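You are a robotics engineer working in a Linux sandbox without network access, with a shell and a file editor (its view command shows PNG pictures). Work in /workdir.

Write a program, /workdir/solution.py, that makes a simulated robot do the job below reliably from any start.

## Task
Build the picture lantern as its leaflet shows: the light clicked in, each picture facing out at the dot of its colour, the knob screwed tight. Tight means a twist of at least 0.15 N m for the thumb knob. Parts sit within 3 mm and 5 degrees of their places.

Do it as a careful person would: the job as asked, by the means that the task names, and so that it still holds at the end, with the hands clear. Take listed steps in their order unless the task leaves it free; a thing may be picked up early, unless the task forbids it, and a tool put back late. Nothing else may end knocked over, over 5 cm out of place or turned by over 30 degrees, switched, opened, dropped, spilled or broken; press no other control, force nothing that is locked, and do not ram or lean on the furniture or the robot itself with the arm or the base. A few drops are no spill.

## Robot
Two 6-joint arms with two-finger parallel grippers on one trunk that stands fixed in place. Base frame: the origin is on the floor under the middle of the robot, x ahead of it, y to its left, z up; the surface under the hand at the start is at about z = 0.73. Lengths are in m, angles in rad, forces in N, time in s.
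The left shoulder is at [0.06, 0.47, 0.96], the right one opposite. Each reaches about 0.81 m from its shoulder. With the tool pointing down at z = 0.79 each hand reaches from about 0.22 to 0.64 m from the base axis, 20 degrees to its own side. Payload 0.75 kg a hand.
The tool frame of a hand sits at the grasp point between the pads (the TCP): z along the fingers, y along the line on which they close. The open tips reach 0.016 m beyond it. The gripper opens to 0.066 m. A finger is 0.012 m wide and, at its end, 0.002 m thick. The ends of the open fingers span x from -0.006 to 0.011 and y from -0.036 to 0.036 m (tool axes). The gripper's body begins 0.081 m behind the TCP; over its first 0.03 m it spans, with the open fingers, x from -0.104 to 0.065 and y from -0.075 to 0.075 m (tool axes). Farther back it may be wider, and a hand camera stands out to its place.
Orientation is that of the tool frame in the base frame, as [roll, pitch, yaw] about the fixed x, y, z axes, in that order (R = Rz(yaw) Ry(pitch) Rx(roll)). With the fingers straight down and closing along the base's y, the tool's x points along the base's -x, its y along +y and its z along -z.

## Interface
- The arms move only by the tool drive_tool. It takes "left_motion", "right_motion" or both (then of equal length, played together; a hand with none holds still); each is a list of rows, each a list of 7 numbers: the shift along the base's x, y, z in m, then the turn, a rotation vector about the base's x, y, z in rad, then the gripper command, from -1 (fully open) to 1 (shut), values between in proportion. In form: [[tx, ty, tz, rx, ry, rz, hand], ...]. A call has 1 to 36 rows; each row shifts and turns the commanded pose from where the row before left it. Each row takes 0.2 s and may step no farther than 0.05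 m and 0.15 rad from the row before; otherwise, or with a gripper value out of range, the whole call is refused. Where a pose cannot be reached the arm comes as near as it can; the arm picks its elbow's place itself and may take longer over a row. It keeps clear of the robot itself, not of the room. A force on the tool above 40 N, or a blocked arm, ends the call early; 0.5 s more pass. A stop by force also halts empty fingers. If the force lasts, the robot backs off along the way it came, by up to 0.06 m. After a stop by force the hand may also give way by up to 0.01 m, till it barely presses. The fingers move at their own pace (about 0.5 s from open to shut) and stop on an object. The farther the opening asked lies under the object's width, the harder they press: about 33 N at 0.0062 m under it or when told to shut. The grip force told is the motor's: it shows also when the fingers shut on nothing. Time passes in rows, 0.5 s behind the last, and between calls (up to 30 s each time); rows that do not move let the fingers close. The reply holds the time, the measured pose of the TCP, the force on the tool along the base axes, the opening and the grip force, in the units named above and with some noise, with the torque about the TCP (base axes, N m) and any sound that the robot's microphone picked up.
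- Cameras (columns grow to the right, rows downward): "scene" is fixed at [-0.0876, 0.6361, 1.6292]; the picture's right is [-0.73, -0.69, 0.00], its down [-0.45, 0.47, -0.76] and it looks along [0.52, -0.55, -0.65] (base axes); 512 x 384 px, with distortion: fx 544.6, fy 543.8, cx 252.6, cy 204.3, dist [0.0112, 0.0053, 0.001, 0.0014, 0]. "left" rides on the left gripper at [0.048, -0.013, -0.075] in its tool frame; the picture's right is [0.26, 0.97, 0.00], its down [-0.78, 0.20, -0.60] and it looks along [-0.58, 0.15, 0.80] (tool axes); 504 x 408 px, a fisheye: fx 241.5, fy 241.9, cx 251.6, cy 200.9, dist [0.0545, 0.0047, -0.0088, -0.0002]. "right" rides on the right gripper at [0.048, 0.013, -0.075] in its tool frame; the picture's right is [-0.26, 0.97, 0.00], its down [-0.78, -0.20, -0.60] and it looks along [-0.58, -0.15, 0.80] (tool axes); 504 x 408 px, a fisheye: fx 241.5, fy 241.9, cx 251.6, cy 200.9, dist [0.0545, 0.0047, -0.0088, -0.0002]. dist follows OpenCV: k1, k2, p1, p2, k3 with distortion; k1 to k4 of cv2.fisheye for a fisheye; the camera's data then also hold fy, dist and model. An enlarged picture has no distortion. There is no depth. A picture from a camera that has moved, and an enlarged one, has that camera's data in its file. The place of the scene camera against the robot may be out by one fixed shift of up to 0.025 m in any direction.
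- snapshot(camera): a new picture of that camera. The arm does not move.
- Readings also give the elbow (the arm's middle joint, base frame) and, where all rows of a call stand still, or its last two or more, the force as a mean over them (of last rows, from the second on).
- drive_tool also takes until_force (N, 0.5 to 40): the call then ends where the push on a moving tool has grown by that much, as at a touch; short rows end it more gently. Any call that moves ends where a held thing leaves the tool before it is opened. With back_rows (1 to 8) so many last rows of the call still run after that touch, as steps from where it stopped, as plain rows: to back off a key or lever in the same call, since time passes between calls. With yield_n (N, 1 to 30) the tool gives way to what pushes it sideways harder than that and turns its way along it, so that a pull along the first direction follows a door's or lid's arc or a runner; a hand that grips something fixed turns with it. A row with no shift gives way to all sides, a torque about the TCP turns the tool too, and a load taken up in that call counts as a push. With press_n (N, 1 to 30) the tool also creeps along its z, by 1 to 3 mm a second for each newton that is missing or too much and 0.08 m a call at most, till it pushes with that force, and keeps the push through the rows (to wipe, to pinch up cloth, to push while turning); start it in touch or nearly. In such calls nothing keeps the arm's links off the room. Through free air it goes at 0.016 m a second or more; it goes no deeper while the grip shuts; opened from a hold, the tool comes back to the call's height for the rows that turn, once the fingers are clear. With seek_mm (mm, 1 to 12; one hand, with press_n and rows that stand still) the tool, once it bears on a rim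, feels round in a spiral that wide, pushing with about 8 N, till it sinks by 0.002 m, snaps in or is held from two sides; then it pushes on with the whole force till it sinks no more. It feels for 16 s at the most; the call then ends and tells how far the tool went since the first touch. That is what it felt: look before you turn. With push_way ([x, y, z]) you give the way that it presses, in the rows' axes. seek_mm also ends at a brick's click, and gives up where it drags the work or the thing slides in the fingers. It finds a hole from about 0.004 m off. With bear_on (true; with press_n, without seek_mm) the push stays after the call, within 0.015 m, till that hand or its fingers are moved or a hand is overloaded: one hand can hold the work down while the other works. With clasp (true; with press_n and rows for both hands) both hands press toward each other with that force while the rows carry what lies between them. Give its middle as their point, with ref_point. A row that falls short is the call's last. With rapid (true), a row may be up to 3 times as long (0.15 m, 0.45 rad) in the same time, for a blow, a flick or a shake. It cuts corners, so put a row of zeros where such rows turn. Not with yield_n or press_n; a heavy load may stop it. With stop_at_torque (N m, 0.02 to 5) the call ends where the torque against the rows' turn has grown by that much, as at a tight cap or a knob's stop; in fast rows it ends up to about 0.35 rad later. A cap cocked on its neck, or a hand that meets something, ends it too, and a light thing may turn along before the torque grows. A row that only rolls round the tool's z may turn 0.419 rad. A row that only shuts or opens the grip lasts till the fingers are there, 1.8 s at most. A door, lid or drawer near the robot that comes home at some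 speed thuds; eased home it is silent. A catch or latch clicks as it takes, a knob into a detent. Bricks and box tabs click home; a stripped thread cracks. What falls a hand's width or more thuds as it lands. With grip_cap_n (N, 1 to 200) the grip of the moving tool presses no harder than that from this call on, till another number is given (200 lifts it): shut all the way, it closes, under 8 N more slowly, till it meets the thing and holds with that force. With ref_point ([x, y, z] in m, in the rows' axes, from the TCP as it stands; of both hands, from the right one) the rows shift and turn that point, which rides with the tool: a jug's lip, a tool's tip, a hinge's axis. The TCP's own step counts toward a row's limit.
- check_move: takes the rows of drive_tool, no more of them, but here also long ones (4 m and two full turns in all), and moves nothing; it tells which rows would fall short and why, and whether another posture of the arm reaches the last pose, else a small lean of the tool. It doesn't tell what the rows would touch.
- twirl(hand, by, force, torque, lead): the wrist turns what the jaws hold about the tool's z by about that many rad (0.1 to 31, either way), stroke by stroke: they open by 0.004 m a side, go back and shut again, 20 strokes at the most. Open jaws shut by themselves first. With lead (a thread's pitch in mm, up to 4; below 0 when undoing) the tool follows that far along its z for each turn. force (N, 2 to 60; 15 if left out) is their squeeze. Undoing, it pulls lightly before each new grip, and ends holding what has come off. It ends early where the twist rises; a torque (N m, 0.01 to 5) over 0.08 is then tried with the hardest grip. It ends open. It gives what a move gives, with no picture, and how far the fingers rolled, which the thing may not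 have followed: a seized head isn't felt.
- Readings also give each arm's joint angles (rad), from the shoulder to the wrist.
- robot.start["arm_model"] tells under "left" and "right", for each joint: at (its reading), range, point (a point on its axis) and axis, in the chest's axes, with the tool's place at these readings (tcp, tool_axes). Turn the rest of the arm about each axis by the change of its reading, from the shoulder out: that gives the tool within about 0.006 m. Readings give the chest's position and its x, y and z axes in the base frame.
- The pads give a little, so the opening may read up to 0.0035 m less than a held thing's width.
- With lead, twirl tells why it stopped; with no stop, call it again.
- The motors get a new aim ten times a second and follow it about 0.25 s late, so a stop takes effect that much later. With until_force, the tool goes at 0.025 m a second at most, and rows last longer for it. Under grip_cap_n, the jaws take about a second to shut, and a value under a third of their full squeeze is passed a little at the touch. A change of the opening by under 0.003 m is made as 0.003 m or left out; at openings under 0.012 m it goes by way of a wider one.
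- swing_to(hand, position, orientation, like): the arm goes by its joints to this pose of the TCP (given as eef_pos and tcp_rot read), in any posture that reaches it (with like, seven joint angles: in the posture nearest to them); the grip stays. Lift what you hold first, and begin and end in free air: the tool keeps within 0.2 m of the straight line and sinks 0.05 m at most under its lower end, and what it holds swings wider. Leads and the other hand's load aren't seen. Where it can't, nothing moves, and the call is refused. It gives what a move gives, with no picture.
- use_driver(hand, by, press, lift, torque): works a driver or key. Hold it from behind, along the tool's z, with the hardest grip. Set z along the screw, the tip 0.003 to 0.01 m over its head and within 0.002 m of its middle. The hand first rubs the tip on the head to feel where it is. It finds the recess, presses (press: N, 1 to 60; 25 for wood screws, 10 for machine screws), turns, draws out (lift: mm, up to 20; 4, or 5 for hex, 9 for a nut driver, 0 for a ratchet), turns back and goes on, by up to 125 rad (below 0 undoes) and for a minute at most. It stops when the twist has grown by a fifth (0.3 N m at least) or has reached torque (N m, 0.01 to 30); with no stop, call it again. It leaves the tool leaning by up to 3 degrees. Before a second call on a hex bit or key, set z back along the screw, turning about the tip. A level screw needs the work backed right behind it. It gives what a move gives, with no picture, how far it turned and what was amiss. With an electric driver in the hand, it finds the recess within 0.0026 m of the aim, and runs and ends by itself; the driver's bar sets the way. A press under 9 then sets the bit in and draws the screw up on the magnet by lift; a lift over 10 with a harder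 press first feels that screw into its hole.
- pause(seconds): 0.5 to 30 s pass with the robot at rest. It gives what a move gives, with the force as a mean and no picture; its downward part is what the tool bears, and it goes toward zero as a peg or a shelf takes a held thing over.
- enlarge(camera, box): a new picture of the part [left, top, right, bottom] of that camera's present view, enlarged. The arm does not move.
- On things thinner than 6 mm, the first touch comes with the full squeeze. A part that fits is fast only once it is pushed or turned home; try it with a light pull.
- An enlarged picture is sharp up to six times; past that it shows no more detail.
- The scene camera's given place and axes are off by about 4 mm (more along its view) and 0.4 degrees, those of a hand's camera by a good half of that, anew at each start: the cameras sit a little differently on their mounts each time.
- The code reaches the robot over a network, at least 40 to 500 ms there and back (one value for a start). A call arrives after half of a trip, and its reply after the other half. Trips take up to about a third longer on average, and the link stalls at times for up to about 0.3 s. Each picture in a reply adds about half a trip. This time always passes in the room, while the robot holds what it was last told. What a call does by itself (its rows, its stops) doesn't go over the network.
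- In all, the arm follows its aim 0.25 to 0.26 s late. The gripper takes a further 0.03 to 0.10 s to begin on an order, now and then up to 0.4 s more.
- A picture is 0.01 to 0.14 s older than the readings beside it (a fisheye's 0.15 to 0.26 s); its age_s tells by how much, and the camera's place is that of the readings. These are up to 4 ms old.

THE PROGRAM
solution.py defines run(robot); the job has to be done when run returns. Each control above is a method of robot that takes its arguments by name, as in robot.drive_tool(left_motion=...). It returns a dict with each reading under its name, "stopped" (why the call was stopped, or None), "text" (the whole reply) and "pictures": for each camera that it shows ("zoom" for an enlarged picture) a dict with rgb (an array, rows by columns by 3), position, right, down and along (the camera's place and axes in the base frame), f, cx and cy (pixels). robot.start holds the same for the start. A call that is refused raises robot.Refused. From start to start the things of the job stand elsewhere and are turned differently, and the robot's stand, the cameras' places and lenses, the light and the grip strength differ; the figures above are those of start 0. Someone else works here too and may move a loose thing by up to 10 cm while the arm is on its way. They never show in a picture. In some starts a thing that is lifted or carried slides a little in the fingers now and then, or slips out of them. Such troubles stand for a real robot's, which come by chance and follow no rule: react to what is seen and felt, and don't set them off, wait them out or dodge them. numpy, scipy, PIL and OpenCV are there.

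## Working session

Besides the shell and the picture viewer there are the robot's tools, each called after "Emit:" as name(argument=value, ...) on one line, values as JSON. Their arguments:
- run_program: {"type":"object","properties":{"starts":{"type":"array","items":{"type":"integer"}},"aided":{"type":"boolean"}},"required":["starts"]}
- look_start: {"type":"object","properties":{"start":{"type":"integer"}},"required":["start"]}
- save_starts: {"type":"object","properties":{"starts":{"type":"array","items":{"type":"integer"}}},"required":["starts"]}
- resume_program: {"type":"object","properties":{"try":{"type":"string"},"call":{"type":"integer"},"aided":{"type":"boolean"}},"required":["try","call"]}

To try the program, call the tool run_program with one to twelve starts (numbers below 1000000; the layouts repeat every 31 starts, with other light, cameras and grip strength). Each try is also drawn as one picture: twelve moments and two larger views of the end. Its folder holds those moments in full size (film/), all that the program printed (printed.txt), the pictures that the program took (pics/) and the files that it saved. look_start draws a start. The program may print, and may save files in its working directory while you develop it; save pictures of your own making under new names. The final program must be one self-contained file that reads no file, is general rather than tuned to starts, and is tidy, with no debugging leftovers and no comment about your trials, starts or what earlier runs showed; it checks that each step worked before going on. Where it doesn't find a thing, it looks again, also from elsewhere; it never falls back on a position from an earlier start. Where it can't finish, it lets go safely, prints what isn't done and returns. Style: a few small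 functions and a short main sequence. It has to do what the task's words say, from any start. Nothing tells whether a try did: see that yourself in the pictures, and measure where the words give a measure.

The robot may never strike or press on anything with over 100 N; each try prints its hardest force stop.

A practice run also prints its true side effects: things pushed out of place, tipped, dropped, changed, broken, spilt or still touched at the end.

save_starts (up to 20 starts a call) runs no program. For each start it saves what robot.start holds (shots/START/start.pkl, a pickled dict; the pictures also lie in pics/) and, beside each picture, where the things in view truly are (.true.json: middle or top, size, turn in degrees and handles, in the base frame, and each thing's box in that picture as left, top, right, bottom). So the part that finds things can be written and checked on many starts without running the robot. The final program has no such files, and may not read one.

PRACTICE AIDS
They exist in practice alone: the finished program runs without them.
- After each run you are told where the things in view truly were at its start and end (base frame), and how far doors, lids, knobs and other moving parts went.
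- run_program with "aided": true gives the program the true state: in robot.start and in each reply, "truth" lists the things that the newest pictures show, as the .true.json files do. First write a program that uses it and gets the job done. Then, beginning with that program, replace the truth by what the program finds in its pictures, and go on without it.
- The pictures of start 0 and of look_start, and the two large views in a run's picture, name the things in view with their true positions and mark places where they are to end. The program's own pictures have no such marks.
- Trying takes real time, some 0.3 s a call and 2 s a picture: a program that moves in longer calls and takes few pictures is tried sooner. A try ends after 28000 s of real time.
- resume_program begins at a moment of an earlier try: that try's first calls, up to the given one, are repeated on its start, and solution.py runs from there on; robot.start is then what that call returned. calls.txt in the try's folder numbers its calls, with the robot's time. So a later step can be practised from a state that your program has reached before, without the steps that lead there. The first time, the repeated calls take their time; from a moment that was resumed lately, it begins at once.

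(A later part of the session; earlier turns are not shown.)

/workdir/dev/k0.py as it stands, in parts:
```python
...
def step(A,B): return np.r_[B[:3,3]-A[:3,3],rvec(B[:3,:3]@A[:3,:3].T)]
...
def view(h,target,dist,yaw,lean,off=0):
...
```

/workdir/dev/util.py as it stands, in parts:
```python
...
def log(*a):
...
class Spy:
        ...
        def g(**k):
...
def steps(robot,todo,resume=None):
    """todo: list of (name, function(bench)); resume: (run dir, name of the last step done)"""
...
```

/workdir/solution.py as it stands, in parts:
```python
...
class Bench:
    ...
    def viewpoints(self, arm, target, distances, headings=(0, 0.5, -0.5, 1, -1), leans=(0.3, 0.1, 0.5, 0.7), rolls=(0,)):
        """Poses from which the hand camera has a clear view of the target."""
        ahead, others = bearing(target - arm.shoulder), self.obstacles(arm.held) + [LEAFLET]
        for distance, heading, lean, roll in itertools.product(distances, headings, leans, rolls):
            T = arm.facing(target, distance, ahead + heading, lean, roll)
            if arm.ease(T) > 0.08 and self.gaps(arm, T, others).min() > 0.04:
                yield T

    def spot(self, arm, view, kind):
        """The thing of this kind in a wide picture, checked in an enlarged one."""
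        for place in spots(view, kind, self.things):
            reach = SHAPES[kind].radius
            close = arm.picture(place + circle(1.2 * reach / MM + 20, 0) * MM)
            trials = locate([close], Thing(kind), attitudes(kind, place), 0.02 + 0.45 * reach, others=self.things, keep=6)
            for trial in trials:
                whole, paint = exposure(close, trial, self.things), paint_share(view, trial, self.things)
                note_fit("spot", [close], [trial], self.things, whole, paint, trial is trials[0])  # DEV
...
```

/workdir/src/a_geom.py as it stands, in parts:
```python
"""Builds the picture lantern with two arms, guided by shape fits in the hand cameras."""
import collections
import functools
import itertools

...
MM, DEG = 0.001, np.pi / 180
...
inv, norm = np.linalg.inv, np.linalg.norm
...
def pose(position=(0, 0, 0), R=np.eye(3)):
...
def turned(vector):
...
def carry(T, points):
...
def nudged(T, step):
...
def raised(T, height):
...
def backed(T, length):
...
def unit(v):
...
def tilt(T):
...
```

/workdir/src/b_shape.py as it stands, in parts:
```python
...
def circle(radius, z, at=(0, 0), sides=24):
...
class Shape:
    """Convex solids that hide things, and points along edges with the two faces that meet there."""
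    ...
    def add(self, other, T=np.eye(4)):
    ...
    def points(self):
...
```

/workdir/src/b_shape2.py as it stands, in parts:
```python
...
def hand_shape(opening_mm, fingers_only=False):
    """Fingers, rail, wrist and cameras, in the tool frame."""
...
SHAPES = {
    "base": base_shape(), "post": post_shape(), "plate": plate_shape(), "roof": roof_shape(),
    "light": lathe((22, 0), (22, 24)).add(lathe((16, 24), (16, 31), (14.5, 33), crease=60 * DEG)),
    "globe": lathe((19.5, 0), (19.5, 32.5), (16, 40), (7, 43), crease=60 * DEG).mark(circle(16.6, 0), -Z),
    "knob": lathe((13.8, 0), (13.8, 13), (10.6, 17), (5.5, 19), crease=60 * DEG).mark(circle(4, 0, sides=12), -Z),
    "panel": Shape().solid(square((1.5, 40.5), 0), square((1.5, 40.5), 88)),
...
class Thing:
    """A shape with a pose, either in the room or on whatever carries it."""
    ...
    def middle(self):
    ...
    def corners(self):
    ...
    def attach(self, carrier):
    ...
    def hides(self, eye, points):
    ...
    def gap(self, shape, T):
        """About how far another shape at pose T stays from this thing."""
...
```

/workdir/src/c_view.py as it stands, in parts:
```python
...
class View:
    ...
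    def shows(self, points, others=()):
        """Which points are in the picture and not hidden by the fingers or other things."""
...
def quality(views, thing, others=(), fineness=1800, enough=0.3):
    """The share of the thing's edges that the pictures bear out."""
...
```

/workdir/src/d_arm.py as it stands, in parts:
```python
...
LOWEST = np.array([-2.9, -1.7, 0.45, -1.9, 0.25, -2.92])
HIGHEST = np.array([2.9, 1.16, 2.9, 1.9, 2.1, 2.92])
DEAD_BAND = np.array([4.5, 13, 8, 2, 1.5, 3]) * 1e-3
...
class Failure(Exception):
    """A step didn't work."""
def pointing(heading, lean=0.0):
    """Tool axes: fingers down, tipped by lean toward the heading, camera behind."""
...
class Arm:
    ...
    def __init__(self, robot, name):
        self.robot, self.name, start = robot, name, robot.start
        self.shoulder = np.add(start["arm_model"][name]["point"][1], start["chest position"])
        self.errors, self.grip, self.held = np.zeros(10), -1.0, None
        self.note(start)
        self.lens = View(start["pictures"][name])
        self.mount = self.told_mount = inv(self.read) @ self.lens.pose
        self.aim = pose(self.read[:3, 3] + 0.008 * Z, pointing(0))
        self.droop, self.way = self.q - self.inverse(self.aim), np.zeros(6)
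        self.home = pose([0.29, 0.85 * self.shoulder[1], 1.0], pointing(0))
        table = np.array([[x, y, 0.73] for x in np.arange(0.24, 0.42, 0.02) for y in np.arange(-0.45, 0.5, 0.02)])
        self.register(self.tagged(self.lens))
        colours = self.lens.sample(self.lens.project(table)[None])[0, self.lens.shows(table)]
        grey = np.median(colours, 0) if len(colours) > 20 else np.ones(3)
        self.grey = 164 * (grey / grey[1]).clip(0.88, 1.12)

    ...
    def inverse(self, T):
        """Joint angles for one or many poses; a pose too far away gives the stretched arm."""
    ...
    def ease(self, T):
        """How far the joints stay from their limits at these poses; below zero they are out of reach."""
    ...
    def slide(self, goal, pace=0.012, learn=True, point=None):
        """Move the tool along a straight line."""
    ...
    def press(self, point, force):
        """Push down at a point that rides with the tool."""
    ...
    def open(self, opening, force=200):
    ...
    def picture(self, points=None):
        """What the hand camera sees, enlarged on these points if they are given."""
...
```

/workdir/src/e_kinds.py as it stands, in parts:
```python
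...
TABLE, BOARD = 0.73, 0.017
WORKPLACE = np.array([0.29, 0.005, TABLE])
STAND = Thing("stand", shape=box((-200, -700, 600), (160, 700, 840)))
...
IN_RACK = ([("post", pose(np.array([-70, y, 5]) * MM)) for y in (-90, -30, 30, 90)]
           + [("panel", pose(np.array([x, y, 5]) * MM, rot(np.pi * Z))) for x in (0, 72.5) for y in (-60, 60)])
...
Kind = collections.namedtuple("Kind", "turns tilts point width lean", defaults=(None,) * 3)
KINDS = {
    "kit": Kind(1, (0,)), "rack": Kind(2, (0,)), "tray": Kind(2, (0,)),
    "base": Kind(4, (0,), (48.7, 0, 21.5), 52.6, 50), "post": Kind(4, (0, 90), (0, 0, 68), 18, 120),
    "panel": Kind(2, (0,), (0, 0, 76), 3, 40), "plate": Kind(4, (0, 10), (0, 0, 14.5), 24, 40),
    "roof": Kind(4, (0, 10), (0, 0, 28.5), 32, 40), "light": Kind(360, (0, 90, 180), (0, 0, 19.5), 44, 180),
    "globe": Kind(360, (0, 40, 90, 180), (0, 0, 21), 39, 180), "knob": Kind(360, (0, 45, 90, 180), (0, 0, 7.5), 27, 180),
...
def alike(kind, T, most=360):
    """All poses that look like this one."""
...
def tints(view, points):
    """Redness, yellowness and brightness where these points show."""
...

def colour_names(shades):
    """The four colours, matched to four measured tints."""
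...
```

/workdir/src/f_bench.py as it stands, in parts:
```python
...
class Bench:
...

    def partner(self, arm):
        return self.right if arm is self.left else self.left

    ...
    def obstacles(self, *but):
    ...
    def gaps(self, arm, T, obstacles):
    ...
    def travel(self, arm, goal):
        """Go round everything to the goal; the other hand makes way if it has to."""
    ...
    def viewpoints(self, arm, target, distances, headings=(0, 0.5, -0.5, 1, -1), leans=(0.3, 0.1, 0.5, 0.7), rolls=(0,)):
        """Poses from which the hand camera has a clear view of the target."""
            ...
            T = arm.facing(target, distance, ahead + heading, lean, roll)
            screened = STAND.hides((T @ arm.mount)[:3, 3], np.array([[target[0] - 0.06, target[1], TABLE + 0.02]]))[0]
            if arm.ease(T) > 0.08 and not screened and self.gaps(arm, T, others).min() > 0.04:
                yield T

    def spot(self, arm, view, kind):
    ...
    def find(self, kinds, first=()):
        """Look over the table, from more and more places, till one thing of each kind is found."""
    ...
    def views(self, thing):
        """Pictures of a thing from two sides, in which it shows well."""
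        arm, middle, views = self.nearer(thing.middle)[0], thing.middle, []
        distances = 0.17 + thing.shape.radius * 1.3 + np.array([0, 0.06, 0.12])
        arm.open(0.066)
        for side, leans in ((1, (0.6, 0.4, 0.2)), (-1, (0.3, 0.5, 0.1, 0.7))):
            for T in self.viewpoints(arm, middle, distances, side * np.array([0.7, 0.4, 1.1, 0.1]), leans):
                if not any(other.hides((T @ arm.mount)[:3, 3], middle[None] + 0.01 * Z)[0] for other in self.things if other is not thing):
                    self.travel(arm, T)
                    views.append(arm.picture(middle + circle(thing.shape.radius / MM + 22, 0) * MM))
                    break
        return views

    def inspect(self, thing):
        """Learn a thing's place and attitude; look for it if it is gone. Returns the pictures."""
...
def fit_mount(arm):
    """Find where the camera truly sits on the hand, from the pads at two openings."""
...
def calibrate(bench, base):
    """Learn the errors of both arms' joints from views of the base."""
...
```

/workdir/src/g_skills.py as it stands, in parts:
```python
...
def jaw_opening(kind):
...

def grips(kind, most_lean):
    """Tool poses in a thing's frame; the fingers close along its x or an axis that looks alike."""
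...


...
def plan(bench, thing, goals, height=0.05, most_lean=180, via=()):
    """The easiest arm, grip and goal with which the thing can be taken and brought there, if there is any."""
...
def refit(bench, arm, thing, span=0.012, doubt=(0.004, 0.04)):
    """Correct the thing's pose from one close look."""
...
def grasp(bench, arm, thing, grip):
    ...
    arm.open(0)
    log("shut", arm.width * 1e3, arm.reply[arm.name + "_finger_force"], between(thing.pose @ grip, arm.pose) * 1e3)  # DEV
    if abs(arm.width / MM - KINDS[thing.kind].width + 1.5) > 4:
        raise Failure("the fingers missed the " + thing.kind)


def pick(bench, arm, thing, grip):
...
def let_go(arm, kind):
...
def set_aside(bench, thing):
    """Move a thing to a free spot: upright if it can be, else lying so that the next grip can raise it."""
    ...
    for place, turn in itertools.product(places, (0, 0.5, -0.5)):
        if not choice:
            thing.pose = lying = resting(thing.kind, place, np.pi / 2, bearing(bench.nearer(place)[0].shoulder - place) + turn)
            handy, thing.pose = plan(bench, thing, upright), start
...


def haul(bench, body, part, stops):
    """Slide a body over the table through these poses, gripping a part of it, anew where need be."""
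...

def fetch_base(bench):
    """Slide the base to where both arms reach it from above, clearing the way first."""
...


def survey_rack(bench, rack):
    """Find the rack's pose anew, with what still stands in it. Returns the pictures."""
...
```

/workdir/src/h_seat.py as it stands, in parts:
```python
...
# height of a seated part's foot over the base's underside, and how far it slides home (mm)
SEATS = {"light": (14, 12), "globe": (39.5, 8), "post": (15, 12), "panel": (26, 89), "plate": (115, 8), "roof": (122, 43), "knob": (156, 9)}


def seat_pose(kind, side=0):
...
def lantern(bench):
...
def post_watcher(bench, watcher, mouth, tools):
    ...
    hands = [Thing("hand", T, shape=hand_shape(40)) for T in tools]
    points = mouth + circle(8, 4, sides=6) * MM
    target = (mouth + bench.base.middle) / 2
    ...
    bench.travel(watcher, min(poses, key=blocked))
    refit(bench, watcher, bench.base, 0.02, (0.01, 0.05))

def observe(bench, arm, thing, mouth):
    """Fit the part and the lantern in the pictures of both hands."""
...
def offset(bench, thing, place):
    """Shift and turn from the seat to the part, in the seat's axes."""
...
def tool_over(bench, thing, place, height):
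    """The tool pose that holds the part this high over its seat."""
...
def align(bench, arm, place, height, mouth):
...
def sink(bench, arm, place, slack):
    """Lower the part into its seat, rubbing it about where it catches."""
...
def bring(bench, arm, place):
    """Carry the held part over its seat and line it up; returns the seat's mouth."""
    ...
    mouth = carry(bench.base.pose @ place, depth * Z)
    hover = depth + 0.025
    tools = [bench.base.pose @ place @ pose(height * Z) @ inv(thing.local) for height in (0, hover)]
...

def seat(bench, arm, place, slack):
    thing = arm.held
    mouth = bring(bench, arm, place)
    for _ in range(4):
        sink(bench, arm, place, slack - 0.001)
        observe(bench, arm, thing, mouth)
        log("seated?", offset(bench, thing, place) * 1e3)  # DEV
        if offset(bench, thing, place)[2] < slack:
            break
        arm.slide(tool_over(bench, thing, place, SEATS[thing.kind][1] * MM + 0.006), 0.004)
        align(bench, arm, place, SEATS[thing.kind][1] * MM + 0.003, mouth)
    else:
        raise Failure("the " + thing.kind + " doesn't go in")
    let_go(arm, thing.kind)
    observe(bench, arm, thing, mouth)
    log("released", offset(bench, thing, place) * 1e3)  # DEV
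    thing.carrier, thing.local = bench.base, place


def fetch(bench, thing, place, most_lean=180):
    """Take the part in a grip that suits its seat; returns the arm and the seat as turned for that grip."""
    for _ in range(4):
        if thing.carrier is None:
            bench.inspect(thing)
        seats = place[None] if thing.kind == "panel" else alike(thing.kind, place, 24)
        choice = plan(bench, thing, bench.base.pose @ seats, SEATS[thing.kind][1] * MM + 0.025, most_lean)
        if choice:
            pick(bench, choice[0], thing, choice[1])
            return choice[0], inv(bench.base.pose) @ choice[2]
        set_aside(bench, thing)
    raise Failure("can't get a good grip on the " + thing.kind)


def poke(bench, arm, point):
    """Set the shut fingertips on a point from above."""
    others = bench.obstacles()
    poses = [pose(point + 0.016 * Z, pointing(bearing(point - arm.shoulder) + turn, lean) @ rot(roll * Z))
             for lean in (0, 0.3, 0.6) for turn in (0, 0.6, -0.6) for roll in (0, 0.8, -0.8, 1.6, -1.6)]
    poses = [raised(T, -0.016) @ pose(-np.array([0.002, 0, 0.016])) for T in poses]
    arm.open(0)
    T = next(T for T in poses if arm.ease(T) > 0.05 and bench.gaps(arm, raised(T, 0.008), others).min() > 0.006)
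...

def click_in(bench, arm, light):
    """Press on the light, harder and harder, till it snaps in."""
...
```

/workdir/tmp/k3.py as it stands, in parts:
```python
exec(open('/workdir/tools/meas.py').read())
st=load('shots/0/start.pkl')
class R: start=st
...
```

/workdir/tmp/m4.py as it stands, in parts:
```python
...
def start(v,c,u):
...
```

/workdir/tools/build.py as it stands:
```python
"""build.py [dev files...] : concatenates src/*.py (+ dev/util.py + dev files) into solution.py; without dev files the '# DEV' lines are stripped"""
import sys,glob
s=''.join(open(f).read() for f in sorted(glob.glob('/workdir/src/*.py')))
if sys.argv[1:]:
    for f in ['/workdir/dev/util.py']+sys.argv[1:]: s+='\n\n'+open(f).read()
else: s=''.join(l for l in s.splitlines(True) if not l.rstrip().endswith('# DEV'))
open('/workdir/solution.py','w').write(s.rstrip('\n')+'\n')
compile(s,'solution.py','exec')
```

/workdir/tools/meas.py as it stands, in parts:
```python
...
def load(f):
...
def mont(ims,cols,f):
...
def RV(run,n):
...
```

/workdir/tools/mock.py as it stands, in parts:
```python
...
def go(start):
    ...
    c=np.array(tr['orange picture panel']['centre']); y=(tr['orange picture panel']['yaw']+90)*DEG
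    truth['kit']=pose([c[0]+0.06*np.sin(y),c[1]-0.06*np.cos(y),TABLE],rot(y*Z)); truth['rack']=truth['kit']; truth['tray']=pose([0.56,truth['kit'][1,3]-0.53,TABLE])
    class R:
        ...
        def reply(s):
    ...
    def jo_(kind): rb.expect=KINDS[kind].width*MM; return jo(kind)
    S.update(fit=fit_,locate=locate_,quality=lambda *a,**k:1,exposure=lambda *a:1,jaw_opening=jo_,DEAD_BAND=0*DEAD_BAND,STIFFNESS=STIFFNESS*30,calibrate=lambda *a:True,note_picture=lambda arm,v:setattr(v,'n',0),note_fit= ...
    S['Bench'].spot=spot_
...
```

```bash
cd /workdir && sed -n 25,67p tools/meas.py | grep -A12 "def RV"; cat > tmp/col.py <<'E'
exec(open('/workdir/tools/meas.py').read())
np.set_printoptions(precision=2,suppress=True,linewidth=200)
import os,types
ims=[]
for f in sorted(glob.glob('/workdir/runs/*/o/*inspect_kit*pkl')):
    run=f.split('/')[-3]; d=load(f); T=d['things'][0][1]
    rack=Thing('rack',T); parts=[Thing(k,L,rack) for k,L in IN_RACK]; views=[]
    for n,P in d['views']:
        v=RV(run,n); v.pose=P; v.arm=types.SimpleNamespace(grey=v.grey); views.append(v)
    sh=[]
    for p in parts[4:]:
        pts=carry(p.pose,np.array([(2,y,z) for y in range(-32,33,4) for z in range(16,82,4)])*MM)
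        s=np.concatenate([tints(v,pts[None])[0,v.shows(pts,[q for q in parts if q is not p])] for v in views])
        sh.append(np.median(s,0)); 
        print(len(s),np.median(s,0),end=' ')
    print(run,colour_names(sh))
    if len(ims)<2: ims.append(np.hstack([cv2.resize(v.rgb[...,::-1].astype(np.uint8),(400,400)) for v in views]))
mont(ims,1,'/workdir/tmp/a.png')
E
python3 tmp/col.py
```

```text
def RV(run,n):
    v=LV(f'/workdir/runs/{run}/v/{n:04d}.pkl'); v.arm=_A(); v.arm.grey=v.grey; return v
578 [-0.34  0.5  -0.2 ] 578 [ 0.58  0.89 -0.43] 578 [ 0.39 -0.58 -0.82] 578 [-0.31 -0.25 -0.25] 012_start0 ('green', 'orange', 'purple', 'blue')
578 [-0.36  0.5  -0.18] 578 [ 0.6   0.92 -0.41] 578 [ 0.38 -0.59 -0.83] 578 [-0.36 -0.25 -0.21] 012_start8 ('green', 'orange', 'purple', 'blue')
546 [-0.34  0.49 -0.08] 531 [ 0.59  0.93 -0.4 ] 510 [ 0.38 -0.58 -0.79] 534 [-0.34 -0.24 -0.17] 013_start0 ('green', 'orange', 'purple', 'blue')
542 [-0.35  0.49 -0.16] 529 [ 0.59  0.99 -0.45] 510 [ 0.38 -0.6  -0.84] 534 [-0.36 -0.24 -0.22] 013_start8 ('green', 'orange', 'purple', 'blue')
546 [-0.33  0.49 -0.09] 530 [ 0.58  0.93 -0.39] 510 [ 0.38 -0.58 -0.78] 534 [-0.33 -0.23 -0.17] 017_start0 ('green', 'orange', 'purple', 'blue')
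548 [-0.36  0.49 -0.18] 553 [ 0.59  0.95 -0.51] 533 [ 0.39 -0.61 -0.91] 557 [-0.34 -0.24 -0.3 ] 017_start1 ('green', 'orange', 'purple', 'blue')
574 [-0.34  0.47 -0.06] 574 [ 0.59  0.87 -0.33] 578 [ 0.38 -0.59 -0.7 ] 578 [-0.34 -0.25 -0.12] 017_start15 ('green', 'orange', 'purple', 'blue')
560 [-0.37  0.51 -0.29] 566 [ 0.61  0.98 -0.64] 550 [ 0.38 -0.57 -0.88] 566 [-0.3  -0.24 -0.39] 018_start0 ('green', 'orange', 'purple', 'blue')
```

```bash
cd /workdir && python3 - <<'E'
p='src/g_skills.py'; s=open(p).read()
a=s.index('def fetch_base')
tail=s[a:]; s=s[:a].rstrip('\n')+'\n'
s=s.replace('''def grips(kind''','''def holds(arm, kind):
    """Whether the fingers have stopped at this kind's width."""
    return abs(arm.width / MM - 0.95 * KINDS[kind].width + 0.3) < 1.5 + 0.07 * KINDS[kind].width


def grips(kind''')
s=s.replace("if abs(arm.width / MM - KINDS[thing.kind].width + 1.5) > 4:","if not holds(arm, thing.kind):")
open(p,'w').write(s)

p='src/h_seat.py'; s=open(p).read()
a=s.index('def seat(bench'); b=s.index('def poke')
s=s[:a]+'''def seat(bench, arm, place, slack):
    """Put the held part into its seat, till at most the slack is left, and let go."""
    thing, depth = arm.held, SEATS[arm.held.kind][1] * MM
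    mouth = bring(bench, arm, place)
    for _ in range(4):
        sink(bench, arm, place, slack - 0.001)
        observe(bench, arm, thing, mouth)
        log("seated?", offset(bench, thing, place) * 1e3)  # DEV
        if offset(bench, thing, place)[2] < slack:
            break
        arm.slide(tool_over(bench, thing, place, depth + 0.006), 0.004)
        align(bench, arm, place, depth + 0.003, mouth)
    else:
        raise Failure("the " + thing.kind + " doesn't go in")
    let_go(arm, thing.kind)
    confirm(bench, arm, thing, place, slack)


def confirm(bench, arm, thing, place, slack):
    """Check that a part sits in its seat, and count it to the lantern from then on."""
    observe(bench, arm, thing, thing.middle)
    miss = offset(bench, thing, place)
    log("released", miss * 1e3)  # DEV
    if miss[2] > slack + 0.0005 or norm(miss[:2]) > 0.0025 or norm(miss[3:]) > 0.08 + 0.04 * (thing.shape.radius < 0.04):
        thing.attach(None)
        raise Failure("the " + thing.kind + " doesn't sit right")
    thing.carrier, thing.local = bench.base, place


def fetch(bench, thing, place, most_lean):
    """Take the part in a grip that suits its seat; returns the arm, with the seat as turned for that grip."""
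    for _ in range(4):
        if holder := [arm for arm in bench.arms if arm.held is thing]:
            return holder[0], thing.seat
        if thing.carrier is None:
            bench.inspect(thing)
        seats = place[None] if thing.kind == "panel" else alike(thing.kind, place, 24)
        if choice := plan(bench, thing, bench.base.pose @ seats, SEATS[thing.kind][1] * MM + 0.025, most_lean):
            thing.seat = inv(bench.base.pose) @ choice[2]
            pick(bench, choice[0], thing, choice[1])
            return choice[0], thing.seat
        set_aside(bench, thing)
    raise Failure("can't get a good grip on the " + thing.kind)


'''+s[b:s.index('def click_in')].rstrip('\n')+'\n'
open(p,'w').write(s)

open('src/i_steps.py','w').write('''

# ---------------------------------------------------------------- the steps of the job

RACK_NEAR = np.array([0.51, 0.34])


def survey_base(bench):
    """Find the rack and the base, and calibrate both arms."""
    bench.things = []
    for arm in bench.arms:
        bench.travel(arm, pose([0.34, 0.5 * arm.shoulder[1], 0.95], pointing(0, -0.1)))
        fit_mount(arm)
    bench.rack, bench.base = bench.find(["kit", "base"])
    if not calibrate(bench, bench.base):
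        raise Failure("the views of the base don't agree")


def survey_parts(bench):
    """Find all other parts, and tell the panels apart by their colours."""
    rack = bench.rack
    bench.things = [bench.base, rack] + [Thing(kind, T, rack) for kind, T in IN_RACK]
    rack.kind, rack.shape = "rack", SHAPES["rack"]
    views, panels = survey_rack(bench), bench.all("panel")
    face = np.array(list(itertools.product([2], range(-32, 33, 4), range(16, 82, 4)))) * MM
    bench.panels = dict(zip(colour_names([shade(views, carry(panel.pose, face), bench.things) for panel in panels]), panels))
    bench.find(["roof", "plate", "light", "globe", "knob", "tray"], [(0.57, -0.33, 0.75), (0.38, -0.14, 0.75)])
    bench.rack_home = rack.pose


def survey_rack(bench):
    """Find the rack's pose anew, and what still stands in it. Returns the pictures."""
    rack = bench.rack
    parts = [thing for thing in bench.things if thing.carrier is rack]
    kit = Thing("kit", rack.pose, shape=functools.reduce(lambda shape, part: shape.add(part.shape, part.local), parts, Shape().add(rack.shape)))
    things, bench.things = bench.things, [thing for thing in bench.things if thing not in (rack, *parts)] + [kit]
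    try:
        views = bench.inspect(kit)
    finally:
        rack.pose, bench.things = kit.pose, things
    log("rack parts", [round(quality(views, part, things), 2) for part in parts])  # DEV
    return views


'''+tail[:tail.index('def survey_rack')]+'''def fit_light(bench):
    """Seat the light and press on it, harder and harder, till it snaps in."""
    light, = bench.all("light")
    arm, place = fetch(bench, light, seat_pose("light"), 30)
    seat(bench, arm, place, 0.009)
    top = carry(light.pose, 0.033 * Z)
    poke(bench, arm, top)
    with contextlib.suppress(Failure):
        for force in range(4, 30, 3):
            arm.press(top, force)
            log("press", force, (carry(arm.pose, [0.002, 0, 0.016]) - top) * 1e3, arm.reply[arm.name + "_ft_force"])  # DEV
            if "snap" in arm.reply["text"] or "click" in arm.reply["text"]:
                break
    arm.slide(raised(arm.pose, 0.04), learn=False)
    arm.open(0.066)
    confirm(bench, arm, light, place, 0.0025)


def fit_part(bench, kind, index=0, most_lean=180):
    arm, place = fetch(bench, bench.all(kind)[index], seat_pose(kind, index), most_lean)
    seat(bench, arm, place, 0.0025)


def pull_rack(bench):
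    """Slide the rack, by a post, to where the far panels can be gripped from above."""
    rack = bench.rack
    if norm(rack.pose[:2, 3] - RACK_NEAR) > 0.02:
        haul(bench, rack, bench.all("post")[2], [pose([*RACK_NEAR, rack.pose[2, 3]], rack.pose[:3, :3])])
        survey_rack(bench)


def return_rack(bench):
    """Slide the rack back, by the last panel."""
    rack = bench.rack
    goal = nudged(bench.rack_home, np.r_[0.02 * unit(rack.middle - bench.rack_home[:3, 3]) * [1, 1, 0], 0, 0, 0])
    haul(bench, rack, bench.panels["orange"], [pose([*goal[:2, 3], rack.pose[2, 3]], rack.pose[:3, :3])])
    survey_rack(bench)
    if norm((rack.pose - bench.rack_home)[:2, 3]) > 0.04:
        raise Failure("the rack isn't back in its place")


def fit_panel(bench, colour):
    """Slide a panel in, its picture facing the dot of its colour."""
    panel = bench.panels[colour]
    if not any(arm.held for arm in bench.arms):
        views = bench.inspect(bench.base)
        dots = [carry(bench.base.pose @ turned(side * np.pi / 2 * Z), circle(4, 26, (63, 0)) * MM) for side in range(4)]
        bench.dots = colour_names([shade(views, dot, bench.things) for dot in dots])
        log("dots", bench.dots, [shade(views, dot, bench.things) for dot in dots])  # DEV
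    arm, place = fetch(bench, panel, seat_pose("panel", bench.dots.index(colour)), 40)
    seat(bench, arm, place, 0.0025)
''')
p='src/e_kinds.py'; s=open(p).read()
s=s.replace('''def colour_names(''','''def shade(views, points, others):
    """The usual tint of these points where they show; grey if they never do."""
    found = np.concatenate([tints(view, points[None])[0, view.shows(points, others)] for view in views])
    return np.median(found, 0) if len(found) else np.zeros(3)


def colour_names(''')
open(p,'w').write(s)
p='src/f_bench.py'; s=open(p).read()
s=s.replace('''    def partner(self''','''    def all(self, kind):
        return [thing for thing in self.things if thing.kind == kind]

    def partner(self''')
open(p,'w').write(s)
p='src/a_geom.py'; s=open(p).read()
s=s.replace("import collections\n","import collections\nimport contextlib\n")
open(p,'w').write(s)
E
cat > dev/t3.py <<'E'
P=functools.partial
TODO=[('cal',survey_base),('find',survey_parts),('base',fetch_base),('click',fit_light),('globe',P(fit_part,kind='globe',most_lean=30)),('drag',pull_rack)]
TODO+=[('post%d'%i,P(fit_part,kind='post',index=i)) for i in range(4)]
TODO+=[(c,P(fit_panel,colour=c)) for c in('purple','green','blue')]+[('back',return_rack),('orange',P(fit_panel,colour='orange'))]
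TODO+=[(k,P(fit_part,kind=k)) for k in('plate','roof')]
import os
def run(robot): steps(robot,TODO,None if 'MOCK' in globals() else RESUME)
E
cat > tools/b.sh <<'E'
#!/bin/bash
# b.sh [run checkpoint [last]] : dev build, resuming after that checkpoint
cd /workdir; if [ -n "$1" ]; then echo "RESUME=('$1','$2')" > tmp/r.py; grep "^$2 " runs/$1/ck.txt; else echo "RESUME=None" > tmp/r.py; fi
[ -n "$3" ] && echo "TODO=TODO[:[n for n,_ in TODO].index('$3')+1]" >> tmp/r.py
python3 tools/build.py dev/t3.py tmp/r.py
E
chmod +x tools/b.sh; tools/b.sh; grep -n "fit_mount(arm)" -B3 src/i_steps.py | head; for s in 0 1 ; do python3 tools/mock.py $s & done; wait; grep "plan\|NO ROUTE" tmp/mock0/log.txt
```

```text
10-    bench.things = []
11-    for arm in bench.arms:
12-        bench.travel(arm, pose([0.34, 0.5 * arm.shoulder[1], 0.95], pointing(0, -0.1)))
13:        fit_mount(arm)
start 1: FAILED in post3 Failure("can't watch the seat")
   calls 201 pics 100 t 399 cpu 2
start 0: FAILED in purple Failure("can't make out how the base lies")
   calls 205 pics 112 t 408 cpu 2
45 67s plan base right 2.496 30.0 30.0
73 116s plan light right 0.024 0.0 1.416
127 184s plan globe right 0.023 0.0 1.416
158 214s plan post left 0.039 0.0 0.0
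178 249s plan post left 0.055 0.273 1.416
211 284s plan post left 0.041 0.273 1.416
243 322s plan post left 0.252 9.743 9.843
274 355s plan post left 0.246 9.743 9.843
```

```bash
cd /workdir && python3 - <<'E'
p='src/f_bench.py'; s=open(p).read()
s=s.replace("""            screened = STAND.hides((T @ arm.mount)[:3, 3], np.array([[target[0] - 0.06, target[1], TABLE + 0.02]]))[0]
            if arm.ease(T) > 0.08 and not screened and self.gaps(arm, T, others).min() > 0.04:
                yield T
""","""            if arm.ease(T) > 0.08 and self.gaps(arm, T, others).min() > 0.04:
                yield T

    @staticmethod
    def clearest(arm, poses, points, others):
        \"\"\"The first of the poses from which about the fewest of these points are hidden.\"\"\"
        def hidden(T):
            return round(6 * np.any([other.hides((T @ arm.mount)[:3, 3], points) for other in (STAND, *others)], 0).mean())

        return sorted(poses, key=hidden)[:1]
""")
s=s.replace("""            for T in self.viewpoints(arm, middle, distances, side * np.array([0.7, 0.4, 1.1, 0.1]), leans):
                if not any(other.hides((T @ arm.mount)[:3, 3], middle[None] + 0.01 * Z)[0] for other in self.things if other is not thing):
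                    self.travel(arm, T)
                    views.append(arm.picture(middle + circle(thing.shape.radius / MM + 22, 0) * MM))
                    break
""","""            poses = self.viewpoints(arm, middle, distances, side * np.array([0.7, 0.4, 1.1, 0.1]), leans)
            for T in self.clearest(arm, itertools.islice(poses, 16), carry(thing.pose, thing.shape.points[::9]), others):
                self.travel(arm, T)
                views.append(arm.picture(middle + circle(thing.shape.radius / MM + 22, 0) * MM))
""")
s=s.replace("""        distances = 0.17 + thing""","""        others = [other for other in self.things if thing not in (other, other.carrier)]
        distances = 0.17 + thing""")
open(p,'w').write(s)
p='src/h_seat.py'; s=open(p).read()
a=s.index("    points = mouth + circle(8"); b=s.index("    refit(bench, watcher")
s=s[:a]+'''    points = np.r_[mouth + circle(8, 4, sides=6) * MM, bench.base.corners[4:] + MM * Z]
    poses = bench.viewpoints(watcher, (mouth + bench.base.middle) / 2, (0.28, 0.33), (0, 0.35, -0.35, 0.7, -0.7, 1, -1), (0.75, 0.55))
    poses = bench.clearest(watcher, [T for T in poses if bench.gaps(watcher, T, hands).min() > 0.04], points, lantern(bench) + hands)
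    if not poses:
        raise Failure("can't watch the seat")
    watcher.open(0.066)
    bench.travel(watcher, poses[0])
'''+s[b:]
open(p,'w').write(s)
E
tools/b.sh; for s in 0 1 ; do python3 tools/mock.py $s & done; wait; grep "plan\|NO ROUTE" tmp/mock0/log.txt
```

```text
start 0: FAILED in back Failure("can't get hold of the rack")
   calls 279 pics 153 t 583 cpu 3
start 1: done
   calls 387 pics 204 t 810 cpu 5
45 67s plan base right 2.496 30.0 30.0
73 116s plan light right 0.024 0.0 1.416
127 183s plan globe right 0.023 0.0 1.416
158 212s plan post left 0.039 0.0 0.0
178 247s plan post left 0.055 0.273 1.416
211 282s plan post left 0.041 0.273 1.416
243 319s plan post left 0.252 9.743 9.843
274 352s plan post left 0.246 9.743 9.843
312 397s plan panel left 0.198 0.273 1.416
354 457s plan panel left 2.25 30.09 28.608
397 530s plan panel left 2.245 30.09 28.608
```

```bash
cd /workdir && cat > tmp/dbg.py <<'E'
_plan=plan
def plan(bench, thing, goals, height=0.05, most_lean=180, via=()):
    if thing.kind=='panel':
        o=grips('panel',0); g=np.array(goals)[0]; a=bench.left
        print(thing.pose[:3,3],g[:3,3],'ease',a.ease(thing.pose@o),a.ease(g@o),a.ease(raised(g@o,height)))
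        hand=hand_shape(27)
        for T in (thing.pose,g): print([min((round(t.gap(hand,raised(T@x,0.006))*1e3),t.kind) for t in bench.obstacles(thing)) for x in o])
    return _plan(bench, thing, goals, height, most_lean, via)
E
python3 tools/build.py dev/t3.py tmp/r.py tmp/dbg.py; python3 tools/mock.py 0
```

```text
start 0: [0.51 0.4  0.74] [0.27 0.04 0.76] ease [0.62 0.62 0.62 0.62] [0.6 0.6 0.6 0.6] [0.68 0.68 0.68 0.68]
[(42, 'panel'), (40, 'panel'), (40, 'panel'), (42, 'panel')]
[(22, 'post'), (22, 'post'), (22, 'post'), (22, 'post')]
[0.51 0.28 0.74] [ 0.3  -0.04  0.76] ease [0.53 0.53 0.53 0.53] [0.25 0.25 0.25 0.25] [-0.02 -0.02 -0.02 -0.02]
[(42, 'panel'), (40, 'panel'), (40, 'panel'), (42, 'panel')]
[(22, 'post'), (22, 'post'), (22, 'post'), (22, 'post')]
[0.58 0.4  0.74] [ 0.3  -0.04  0.76] ease [0.4 0.4 0.4 0.4] [0.25 0.25 0.25 0.25] [-0.02 -0.02 -0.02 -0.02]
[(47, 'rack'), (47, 'rack'), (47, 'rack'), (47, 'rack')]
[(12, 'panel'), (12, 'panel'), (12, 'panel'), (12, 'panel')]
[0.58 0.28 0.74] [0.67 0.19 0.74] ease [0.29 0.29 0.29 0.29] [-0.25 -0.25 -0.25 -0.25] [-0.25 -0.25 -0.25 -0.25]
[(47, 'rack'), (47, 'rack'), (47, 'rack'), (47, 'rack')]
[(47, 'rack'), (47, 'rack'), (47, 'rack'), (47, 'rack')]
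FAILED in back Failure("can't get hold of the rack")
   calls 279 pics 153 t 583 cpu 4
```

```bash
cd /workdir && python3 - <<'E'
p='src/e_kinds.py'; s=open(p).read()
s=s.replace("[0.29, 0.005, TABLE]","[0.285, 0.025, TABLE]").replace('"panel": Kind(2, (0,), (0, 0, 76), 3, 40)','"panel": Kind(2, (0,), (0, 0, 58), 3, 40)')
open(p,'w').write(s)
p='src/h_seat.py'; s=open(p).read()
s=s.replace("hover = depth + 0.025","hover = depth + HOVER").replace("SEATS[thing.kind][1] * MM + 0.025, most_lean","SEATS[thing.kind][1] * MM + HOVER, most_lean")
s=s.replace('"knob": (156, 9)}\n','"knob": (156, 9)}\nHOVER = 0.018\n')
open(p,'w').write(s)
p='src/i_steps.py'; s=open(p).read()
s=s.replace('''    haul(bench, rack, bench.panels["orange"], [''','''    last, = [thing for thing in bench.things if thing.carrier is rack]
    haul(bench, rack, last, [''')
s=s.replace('''def fit_panel(bench, colour):
    """Slide a panel in, its picture facing the dot of its colour."""
    panel = bench.panels[colour]
''','''def fit_panel(bench, colours):
    """Slide in the farthest of these panels that is left, its picture facing the dot of its colour."""
    colour = max((colour for colour in colours if bench.panels[colour].carrier is not bench.base),
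                 key=lambda colour: (bench.panels[colour].carrier is not bench.rack, bench.panels[colour].middle[0]))
    panel = bench.panels[colour]
''')
s+='''

def fit_knob(bench):
    """Set the knob on the stud and screw it tight, while the other hand holds the base."""
    knob, = bench.all("knob")
    arm, place = fetch(bench, knob, seat_pose("knob"), 0)
    helper = bench.partner(arm)
    mouth = bring(bench, arm, place)
    arm.slide(tool_over(bench, knob, place, 0.004), 0.002, False, knob.pose[:3, 3])
    observe(bench, arm, knob, mouth)
    log("on stud", offset(bench, knob, place) * 1e3)  # DEV


def recover(bench):
    """After a mishap: lift both hands clear, and forget a part that has left the fingers."""
    for arm in bench.arms:
        if arm.held and not holds(arm, arm.held.kind):
            arm.held.attach(None)
            arm.held = None
        with contextlib.suppress(Failure):
            if not arm.held:
                arm.open(min(arm.width + 0.012, 0.066))
            arm.slide(raised(arm.pose, np.clip(0.96 - arm.pose[2, 3], 0, 0.1)), learn=False)


def insist(bench, step):
    """Do a step; after a mishap, clear up and try it again."""
    for _ in range(3):
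        try:
            return step(bench)
        except Failure as trouble:
            print("trying again:", trouble)
            log("RETRY", trouble)  # DEV
            recover(bench)
    step(bench)
'''
open(p,'w').write(s)
E
cat > dev/t3.py <<'E'
P=functools.partial
TODO=[('cal',survey_base),('find',survey_parts),('base',fetch_base),('click',fit_light),('globe',P(fit_part,kind='globe',most_lean=30)),('drag',pull_rack)]
TODO+=[('post%d'%i,P(fit_part,kind='post',index=i)) for i in range(4)]
TODO+=[('panel%d'%i,P(fit_panel,colours=c)) for i,c in enumerate([('purple','green')]*2+[('orange','blue')])]+[('back',return_rack),('panel3',P(fit_panel,colours=('orange','blue')))]
TODO+=[(k,P(fit_part,kind=k)) for k in('plate','roof')]+[('knob',fit_knob)]
TRIES=1
def run(robot): steps(robot,[(n,P(insist,step=f) if TRIES>1 else f) for n,f in TODO],None if 'MOCK' in globals() else RESUME)
E
python3 - <<'E'
p='/workdir/tools/mock.py'; s=open(p).read()
s=s.replace("MOCK=True)","MOCK=True,colour_names=lambda sh:('green','orange','purple','blue'))")
open(p,'w').write(s)
E
tools/b.sh; (python3 tools/mock.py 0 2 4 6 8 10 12 14 16 18 & python3 tools/mock.py 1 3 5 7 9 11 13 15 17 19; wait) | grep -v "^   calls" | sort -k2n | tr '\n' ';'; cat tmp/mock*/log.txt | grep plan | awk '{c[$4" "$5]++; if($6>m[$4" "$5])m[$4" "$5]=$6; if($8>l[$4" "$5])l[$4" "$5]=$8} END{for(k in c)print k,c[k],m[k],l[k]}' | sort; grep -c "NO ROUTE" tmp/mock*/log.txt | grep -v ":0"
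```

```text
start 0: FAILED in panel2 Failure("the panel doesn't sit right");start 1: done;start 2: done;start 3: done;start 4: done;start 5: done;start 6: FAILED in panel1 Failure("the panel doesn't sit right");start 7: done;start 8: done;start 9: done;start 10: FAILED in roof Failure("can't reach the roof");start 11: FAILED in plate Failure("can't reach the plate");start 12: done;start 13: done;start 14: done;start 15: done;start 16: done;start 17: FAILED in plate Failure("can't reach the plate");start 18: done;start 19: done;base left 20 2.866 40.0
base right 3 2.328 30.0
globe right 29 2.784 60.0
knob right 26 3.8 42.274
light right 20 0.299 9.142
panel left 95 0.335 1.779
plate right 16 2.905 40.223
post left 100 0.31 9.91
roof right 15 0.955 20.725
```

```bash
cd /workdir && grep -v "^ " tmp/mock0/log.txt | tail -12 | cut -c1-150; python3 - <<'E'
import json,glob,numpy as np
for s in range(20):
    tr={}
    for f in glob.glob(f'/workdir/shots/{s}/pics/*.true.json'):
        for t in json.load(open(f))['things']: tr[t['name']]=t
    o=[]
    for n in('ceiling plate','lantern roof'):
        c=np.array(tr[n]['centre']); d=c[:2]-[0.06,-0.47]; o.append('%s r%.3f off%d tilt%d'%(c[:2],np.linalg.norm(d),(tr[n]['yaw']-np.degrees(np.arctan2(d[1],d[0]))+45)%90-45,tr[n]['tilt']))
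    print(s,*o)
E
```

```text
407 531s shut 3.0 30 [ 0.11  0.01  0.05  0.84 -0.13  0.37]
421 551s align [ 0.31 -0.02 92.95  2.08  0.25 -0.78]
422 552s sink [ 0.32 -0.   84.93  1.48 -0.56 -0.72]
423 555s sink [ 1.15 -0.01 59.77 -0.27  0.07 -2.42]
424 557s sink [ 1.87 -0.06 34.4  -0.58  0.09 -4.  ]
425 560s sink [ 2.51 -0.13  8.77 -0.97  0.1  -5.45]
426 562s sink [ 2.78 -0.17 -3.77 -1.18  0.1  -6.12]
428 562s seated? [ 2.78 -0.17 -3.77 -1.18  0.1  -6.12]
433 567s released [ 2.78 -0.17 -3.77 -1.18  0.1  -6.12]
433 567s Traceback (most recent call last):
sol.Failure: the panel doesn't sit right

0 [ 0.65 -0.22] r0.641 off-22 tilt0 [ 0.683 -0.416] r0.625 off-41 tilt0
1 [ 0.602 -0.134] r0.638 off-31 tilt0 [ 0.654 -0.344] r0.607 off22 tilt0
2 [ 0.6  -0.17] r0.618 off-29 tilt0 [ 0.678 -0.329] r0.634 off23 tilt11
3 [ 0.6  -0.12] r0.644 off-32 tilt0 [ 0.661 -0.288] r0.628 off-3 tilt0
4 [ 0.594 -0.161] r0.617 off-29 tilt0 [ 0.646 -0.368] r0.595 off-23 tilt0
5 [ 0.6  -0.17] r0.618 off-29 tilt0 [ 0.605 -0.406] r0.549 off5 tilt12
6 [ 0.618 -0.174] r0.632 off-44 tilt0 [ 0.643 -0.406] r0.587 off-13 tilt12
7 [ 0.6  -0.07] r0.672 off-36 tilt0 [ 0.625 -0.298] r0.591 off10 tilt12
8 [ 0.561 -0.196] r0.571 off-31 tilt0 [ 0.662 -0.401] r0.606 off-36 tilt10
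9 [ 0.617 -0.275] r0.590 off35 tilt0 [ 0.653 -0.473] r0.593 off9 tilt0
10 [ 0.65 -0.12] r0.686 off-30 tilt0 [ 0.73  -0.309] r0.689 off3 tilt12
11 [ 0.605 -0.066] r0.678 off-37 tilt0 [ 0.65  -0.227] r0.638 off37 tilt0
12 [ 0.6  -0.22] r0.595 off-24 tilt0 [ 0.682 -0.378] r0.629 off-18 tilt12
13 [ 0.591 -0.175] r0.607 off-28 tilt0 [ 0.652 -0.402] r0.596 off-29 tilt11
14 [ 0.626 -0.167] r0.642 off-34 tilt0 [ 0.638 -0.376] r0.586 off-1 tilt0
15 [ 0.556 -0.176] r0.577 off20 tilt0 [ 0.611 -0.362] r0.561 off19 tilt0
16 [ 0.6  -0.12] r0.644 off-32 tilt0 [ 0.6  -0.27] r0.576 off-20 tilt0
17 [ 0.684 -0.135] r0.708 off-30 tilt0 [ 0.652 -0.37 ] r0.600 off-32 tilt9
18 [ 0.62  -0.115] r0.663 off-20 tilt0 [ 0.613 -0.272] r0.587 off-30 tilt0
19 [ 0.6  -0.07] r0.672 off-36 tilt0 [ 0.565 -0.276] r0.541 off1 tilt0
```

```bash
cd /workdir && sed -i 's/(0, 0, 14.5), 24, 40)/(0, 0, 17), 24, 50)/; s/(0, 0, 28.5), 32, 40)/(0, 0, 30.5), 32, 50)/' src/e_kinds.py && sed -i 's/MOCK=True,/MOCK=True,confirm=lambda b,a,t,p,s:(setattr(t,"carrier",b.base),setattr(t,"local",p)),/' tools/mock.py && tools/b.sh; (python3 tools/mock.py 0 10 & python3 tools/mock.py 11 17; wait) | grep -v "^   calls" | sort -k2n | tr '\n' ';'; grep -h "plan \(plate\|roof\)" tmp/mock{10,11,17}/log.txt
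```

```text
start 0: FAILED in knob Failure("can't reach the knob");start 10: done;start 11: done;start 17: FAILED in plate Failure("can't reach the plate");481 689s plan plate right 2.884 40.0 40.223
518 736s plan roof right 2.802 38.139 50.219
484 690s plan plate right 2.91 40.0 38.907
524 759s plan roof right 1.524 20.0 19.648
495 708s plan plate right 2.787 40.0 50.0
495 708s plan plate right 2.787 40.0 50.0
495 708s plan plate right 3.167 40.0 50.0
495 708s plan plate right 3.167 40.0 50.0
495 708s plan plate right 3.091 40.0 50.0
495 708s plan plate right 3.091 40.0 50.0
495 708s plan plate right 3.131 40.0 50.0
495 708s plan plate right 3.131 40.0 50.0
```

```bash
cd /workdir && cat > tmp/dbg.py <<'E'
_plan=plan
def plan(bench, thing, goals, height=0.05, most_lean=180, via=()):
    r=_plan(bench, thing, goals, height, most_lean, via)
    if thing.kind in('plate','knob') and not r and not hasattr(thing,'dbg'):
        thing.dbg=1
        o=grips(thing.kind,most_lean); a=bench.right; T=thing.pose@o
        e=np.min([a.ease(T),a.ease(raised(T,.04)),a.ease(backed(T,.06))],0); hand=hand_shape(round(jaw_opening(thing.kind)))
        print(thing.kind,thing.pose[:3,3],bench.base.pose[:3,3],'goal ease',a.ease(raised(np.array(goals)[:,None]@o,height)).max())
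        for i in np.argsort(-e)[:4]: print(round(e[i],2),round(180-tilt(T[i])/DEG),a.inverse(T[i]),min((round(t.gap(hand,raised(T[i],0.006))*1e3),t.kind) for t in bench.obstacles(thing)),
            [min((round(t.gap(hand,raised(g@o[i],0.006))*1e3),t.kind) for t in bench.obstacles(thing)) for g in goals[:2]])
    return r
E
python3 tools/build.py dev/t3.py tmp/r.py tmp/dbg.py; python3 tools/mock.py 0 & python3 tools/mock.py 17; wait
```

```text
start 17: plate [ 0.68 -0.14  0.75] [0.28 0.02 0.73] goal ease 0.6339469042299697
-0.01 50 [ 0.64  1.17  0.82 -0.95  0.63 -1.83] (16, 'tray') [(18, 'panel'), (18, 'panel')]
-0.01 50 [ 0.64  1.17  0.82 -0.95  0.63 -1.83] (16, 'tray') [(18, 'panel'), (18, 'panel')]
-0.02 50 [ 0.63  1.18  0.8  -0.93  0.63  1.3 ] (13, 'tray') [(17, 'panel'), (17, 'panel')]
-0.02 50 [ 0.63  1.18  0.8  -0.93  0.63  1.3 ] (13, 'tray') [(17, 'panel'), (17, 'panel')]
FAILED in plate Failure("can't reach the plate")
   calls 340 pics 155 t 708 cpu 5
start 0: knob [ 0.48 -0.26  0.73] [0.28 0.02 0.73] goal ease 0.43628810519143957
0.44 0 [ 0.47  0.72  1.56 -0.    0.86  0.33] (-8, 'tray') [(9, 'roof'), (8, 'roof')]
0.44 0 [ 0.47  0.72  1.56 -0.    0.86  0.06] (-8, 'tray') [(8, 'roof'), (8, 'roof')]
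0.44 0 [ 0.47  0.72  1.56  0.    0.86 -0.2 ] (-8, 'tray') [(8, 'roof'), (8, 'roof')]
0.44 0 [ 0.47  0.72  1.56  0.    0.86 -0.46] (-8, 'tray') [(8, 'roof'), (8, 'roof')]
FAILED in knob Failure("can't reach the knob")
   calls 372 pics 178 t 763 cpu 11
```

```bash
cd /workdir && python3 - <<'E'
import pickle
st=pickle.load(open('shots/0/start.pkl','rb')); print(st['arm_model']['right']['range'])
p='src/d_arm.py'; s=open(p).read(); s=s.replace("[2.9, 1.16, 2.9","[2.9, 1.22, 2.9"); open(p,'w').write(s)
p='tools/mock.py'; s=open(p).read(); s=s.replace("pose([0.56,truth['kit'][1,3]-0.53","pose([truth['kit'][0,3],truth['kit'][1,3]-0.53"); open(p,'w').write(s)
p='src/g_skills.py'; s=open(p).read(); s=s.replace("        if not choice:\n            thing.pose = lying","        if not choice and 90 in KINDS[thing.kind].tilts:\n            thing.pose = lying"); open(p,'w').write(s)
E
sed -i 's/TRIES=1/TRIES=4/' dev/t3.py; tools/b.sh;  (python3 tools/mock.py 0 & python3 tools/mock.py 17; wait) | grep -v "^   calls"
```

```text
[[-3.05433, 3.05433], [-1.81514, 1.22173], [0.0, 0.0], [0.03491, 3.10669], [-3.05433, 3.05433], [-1.8326, 2.19911], [-3.05433, 3.05433]]
start 0: done
start 17: done
```

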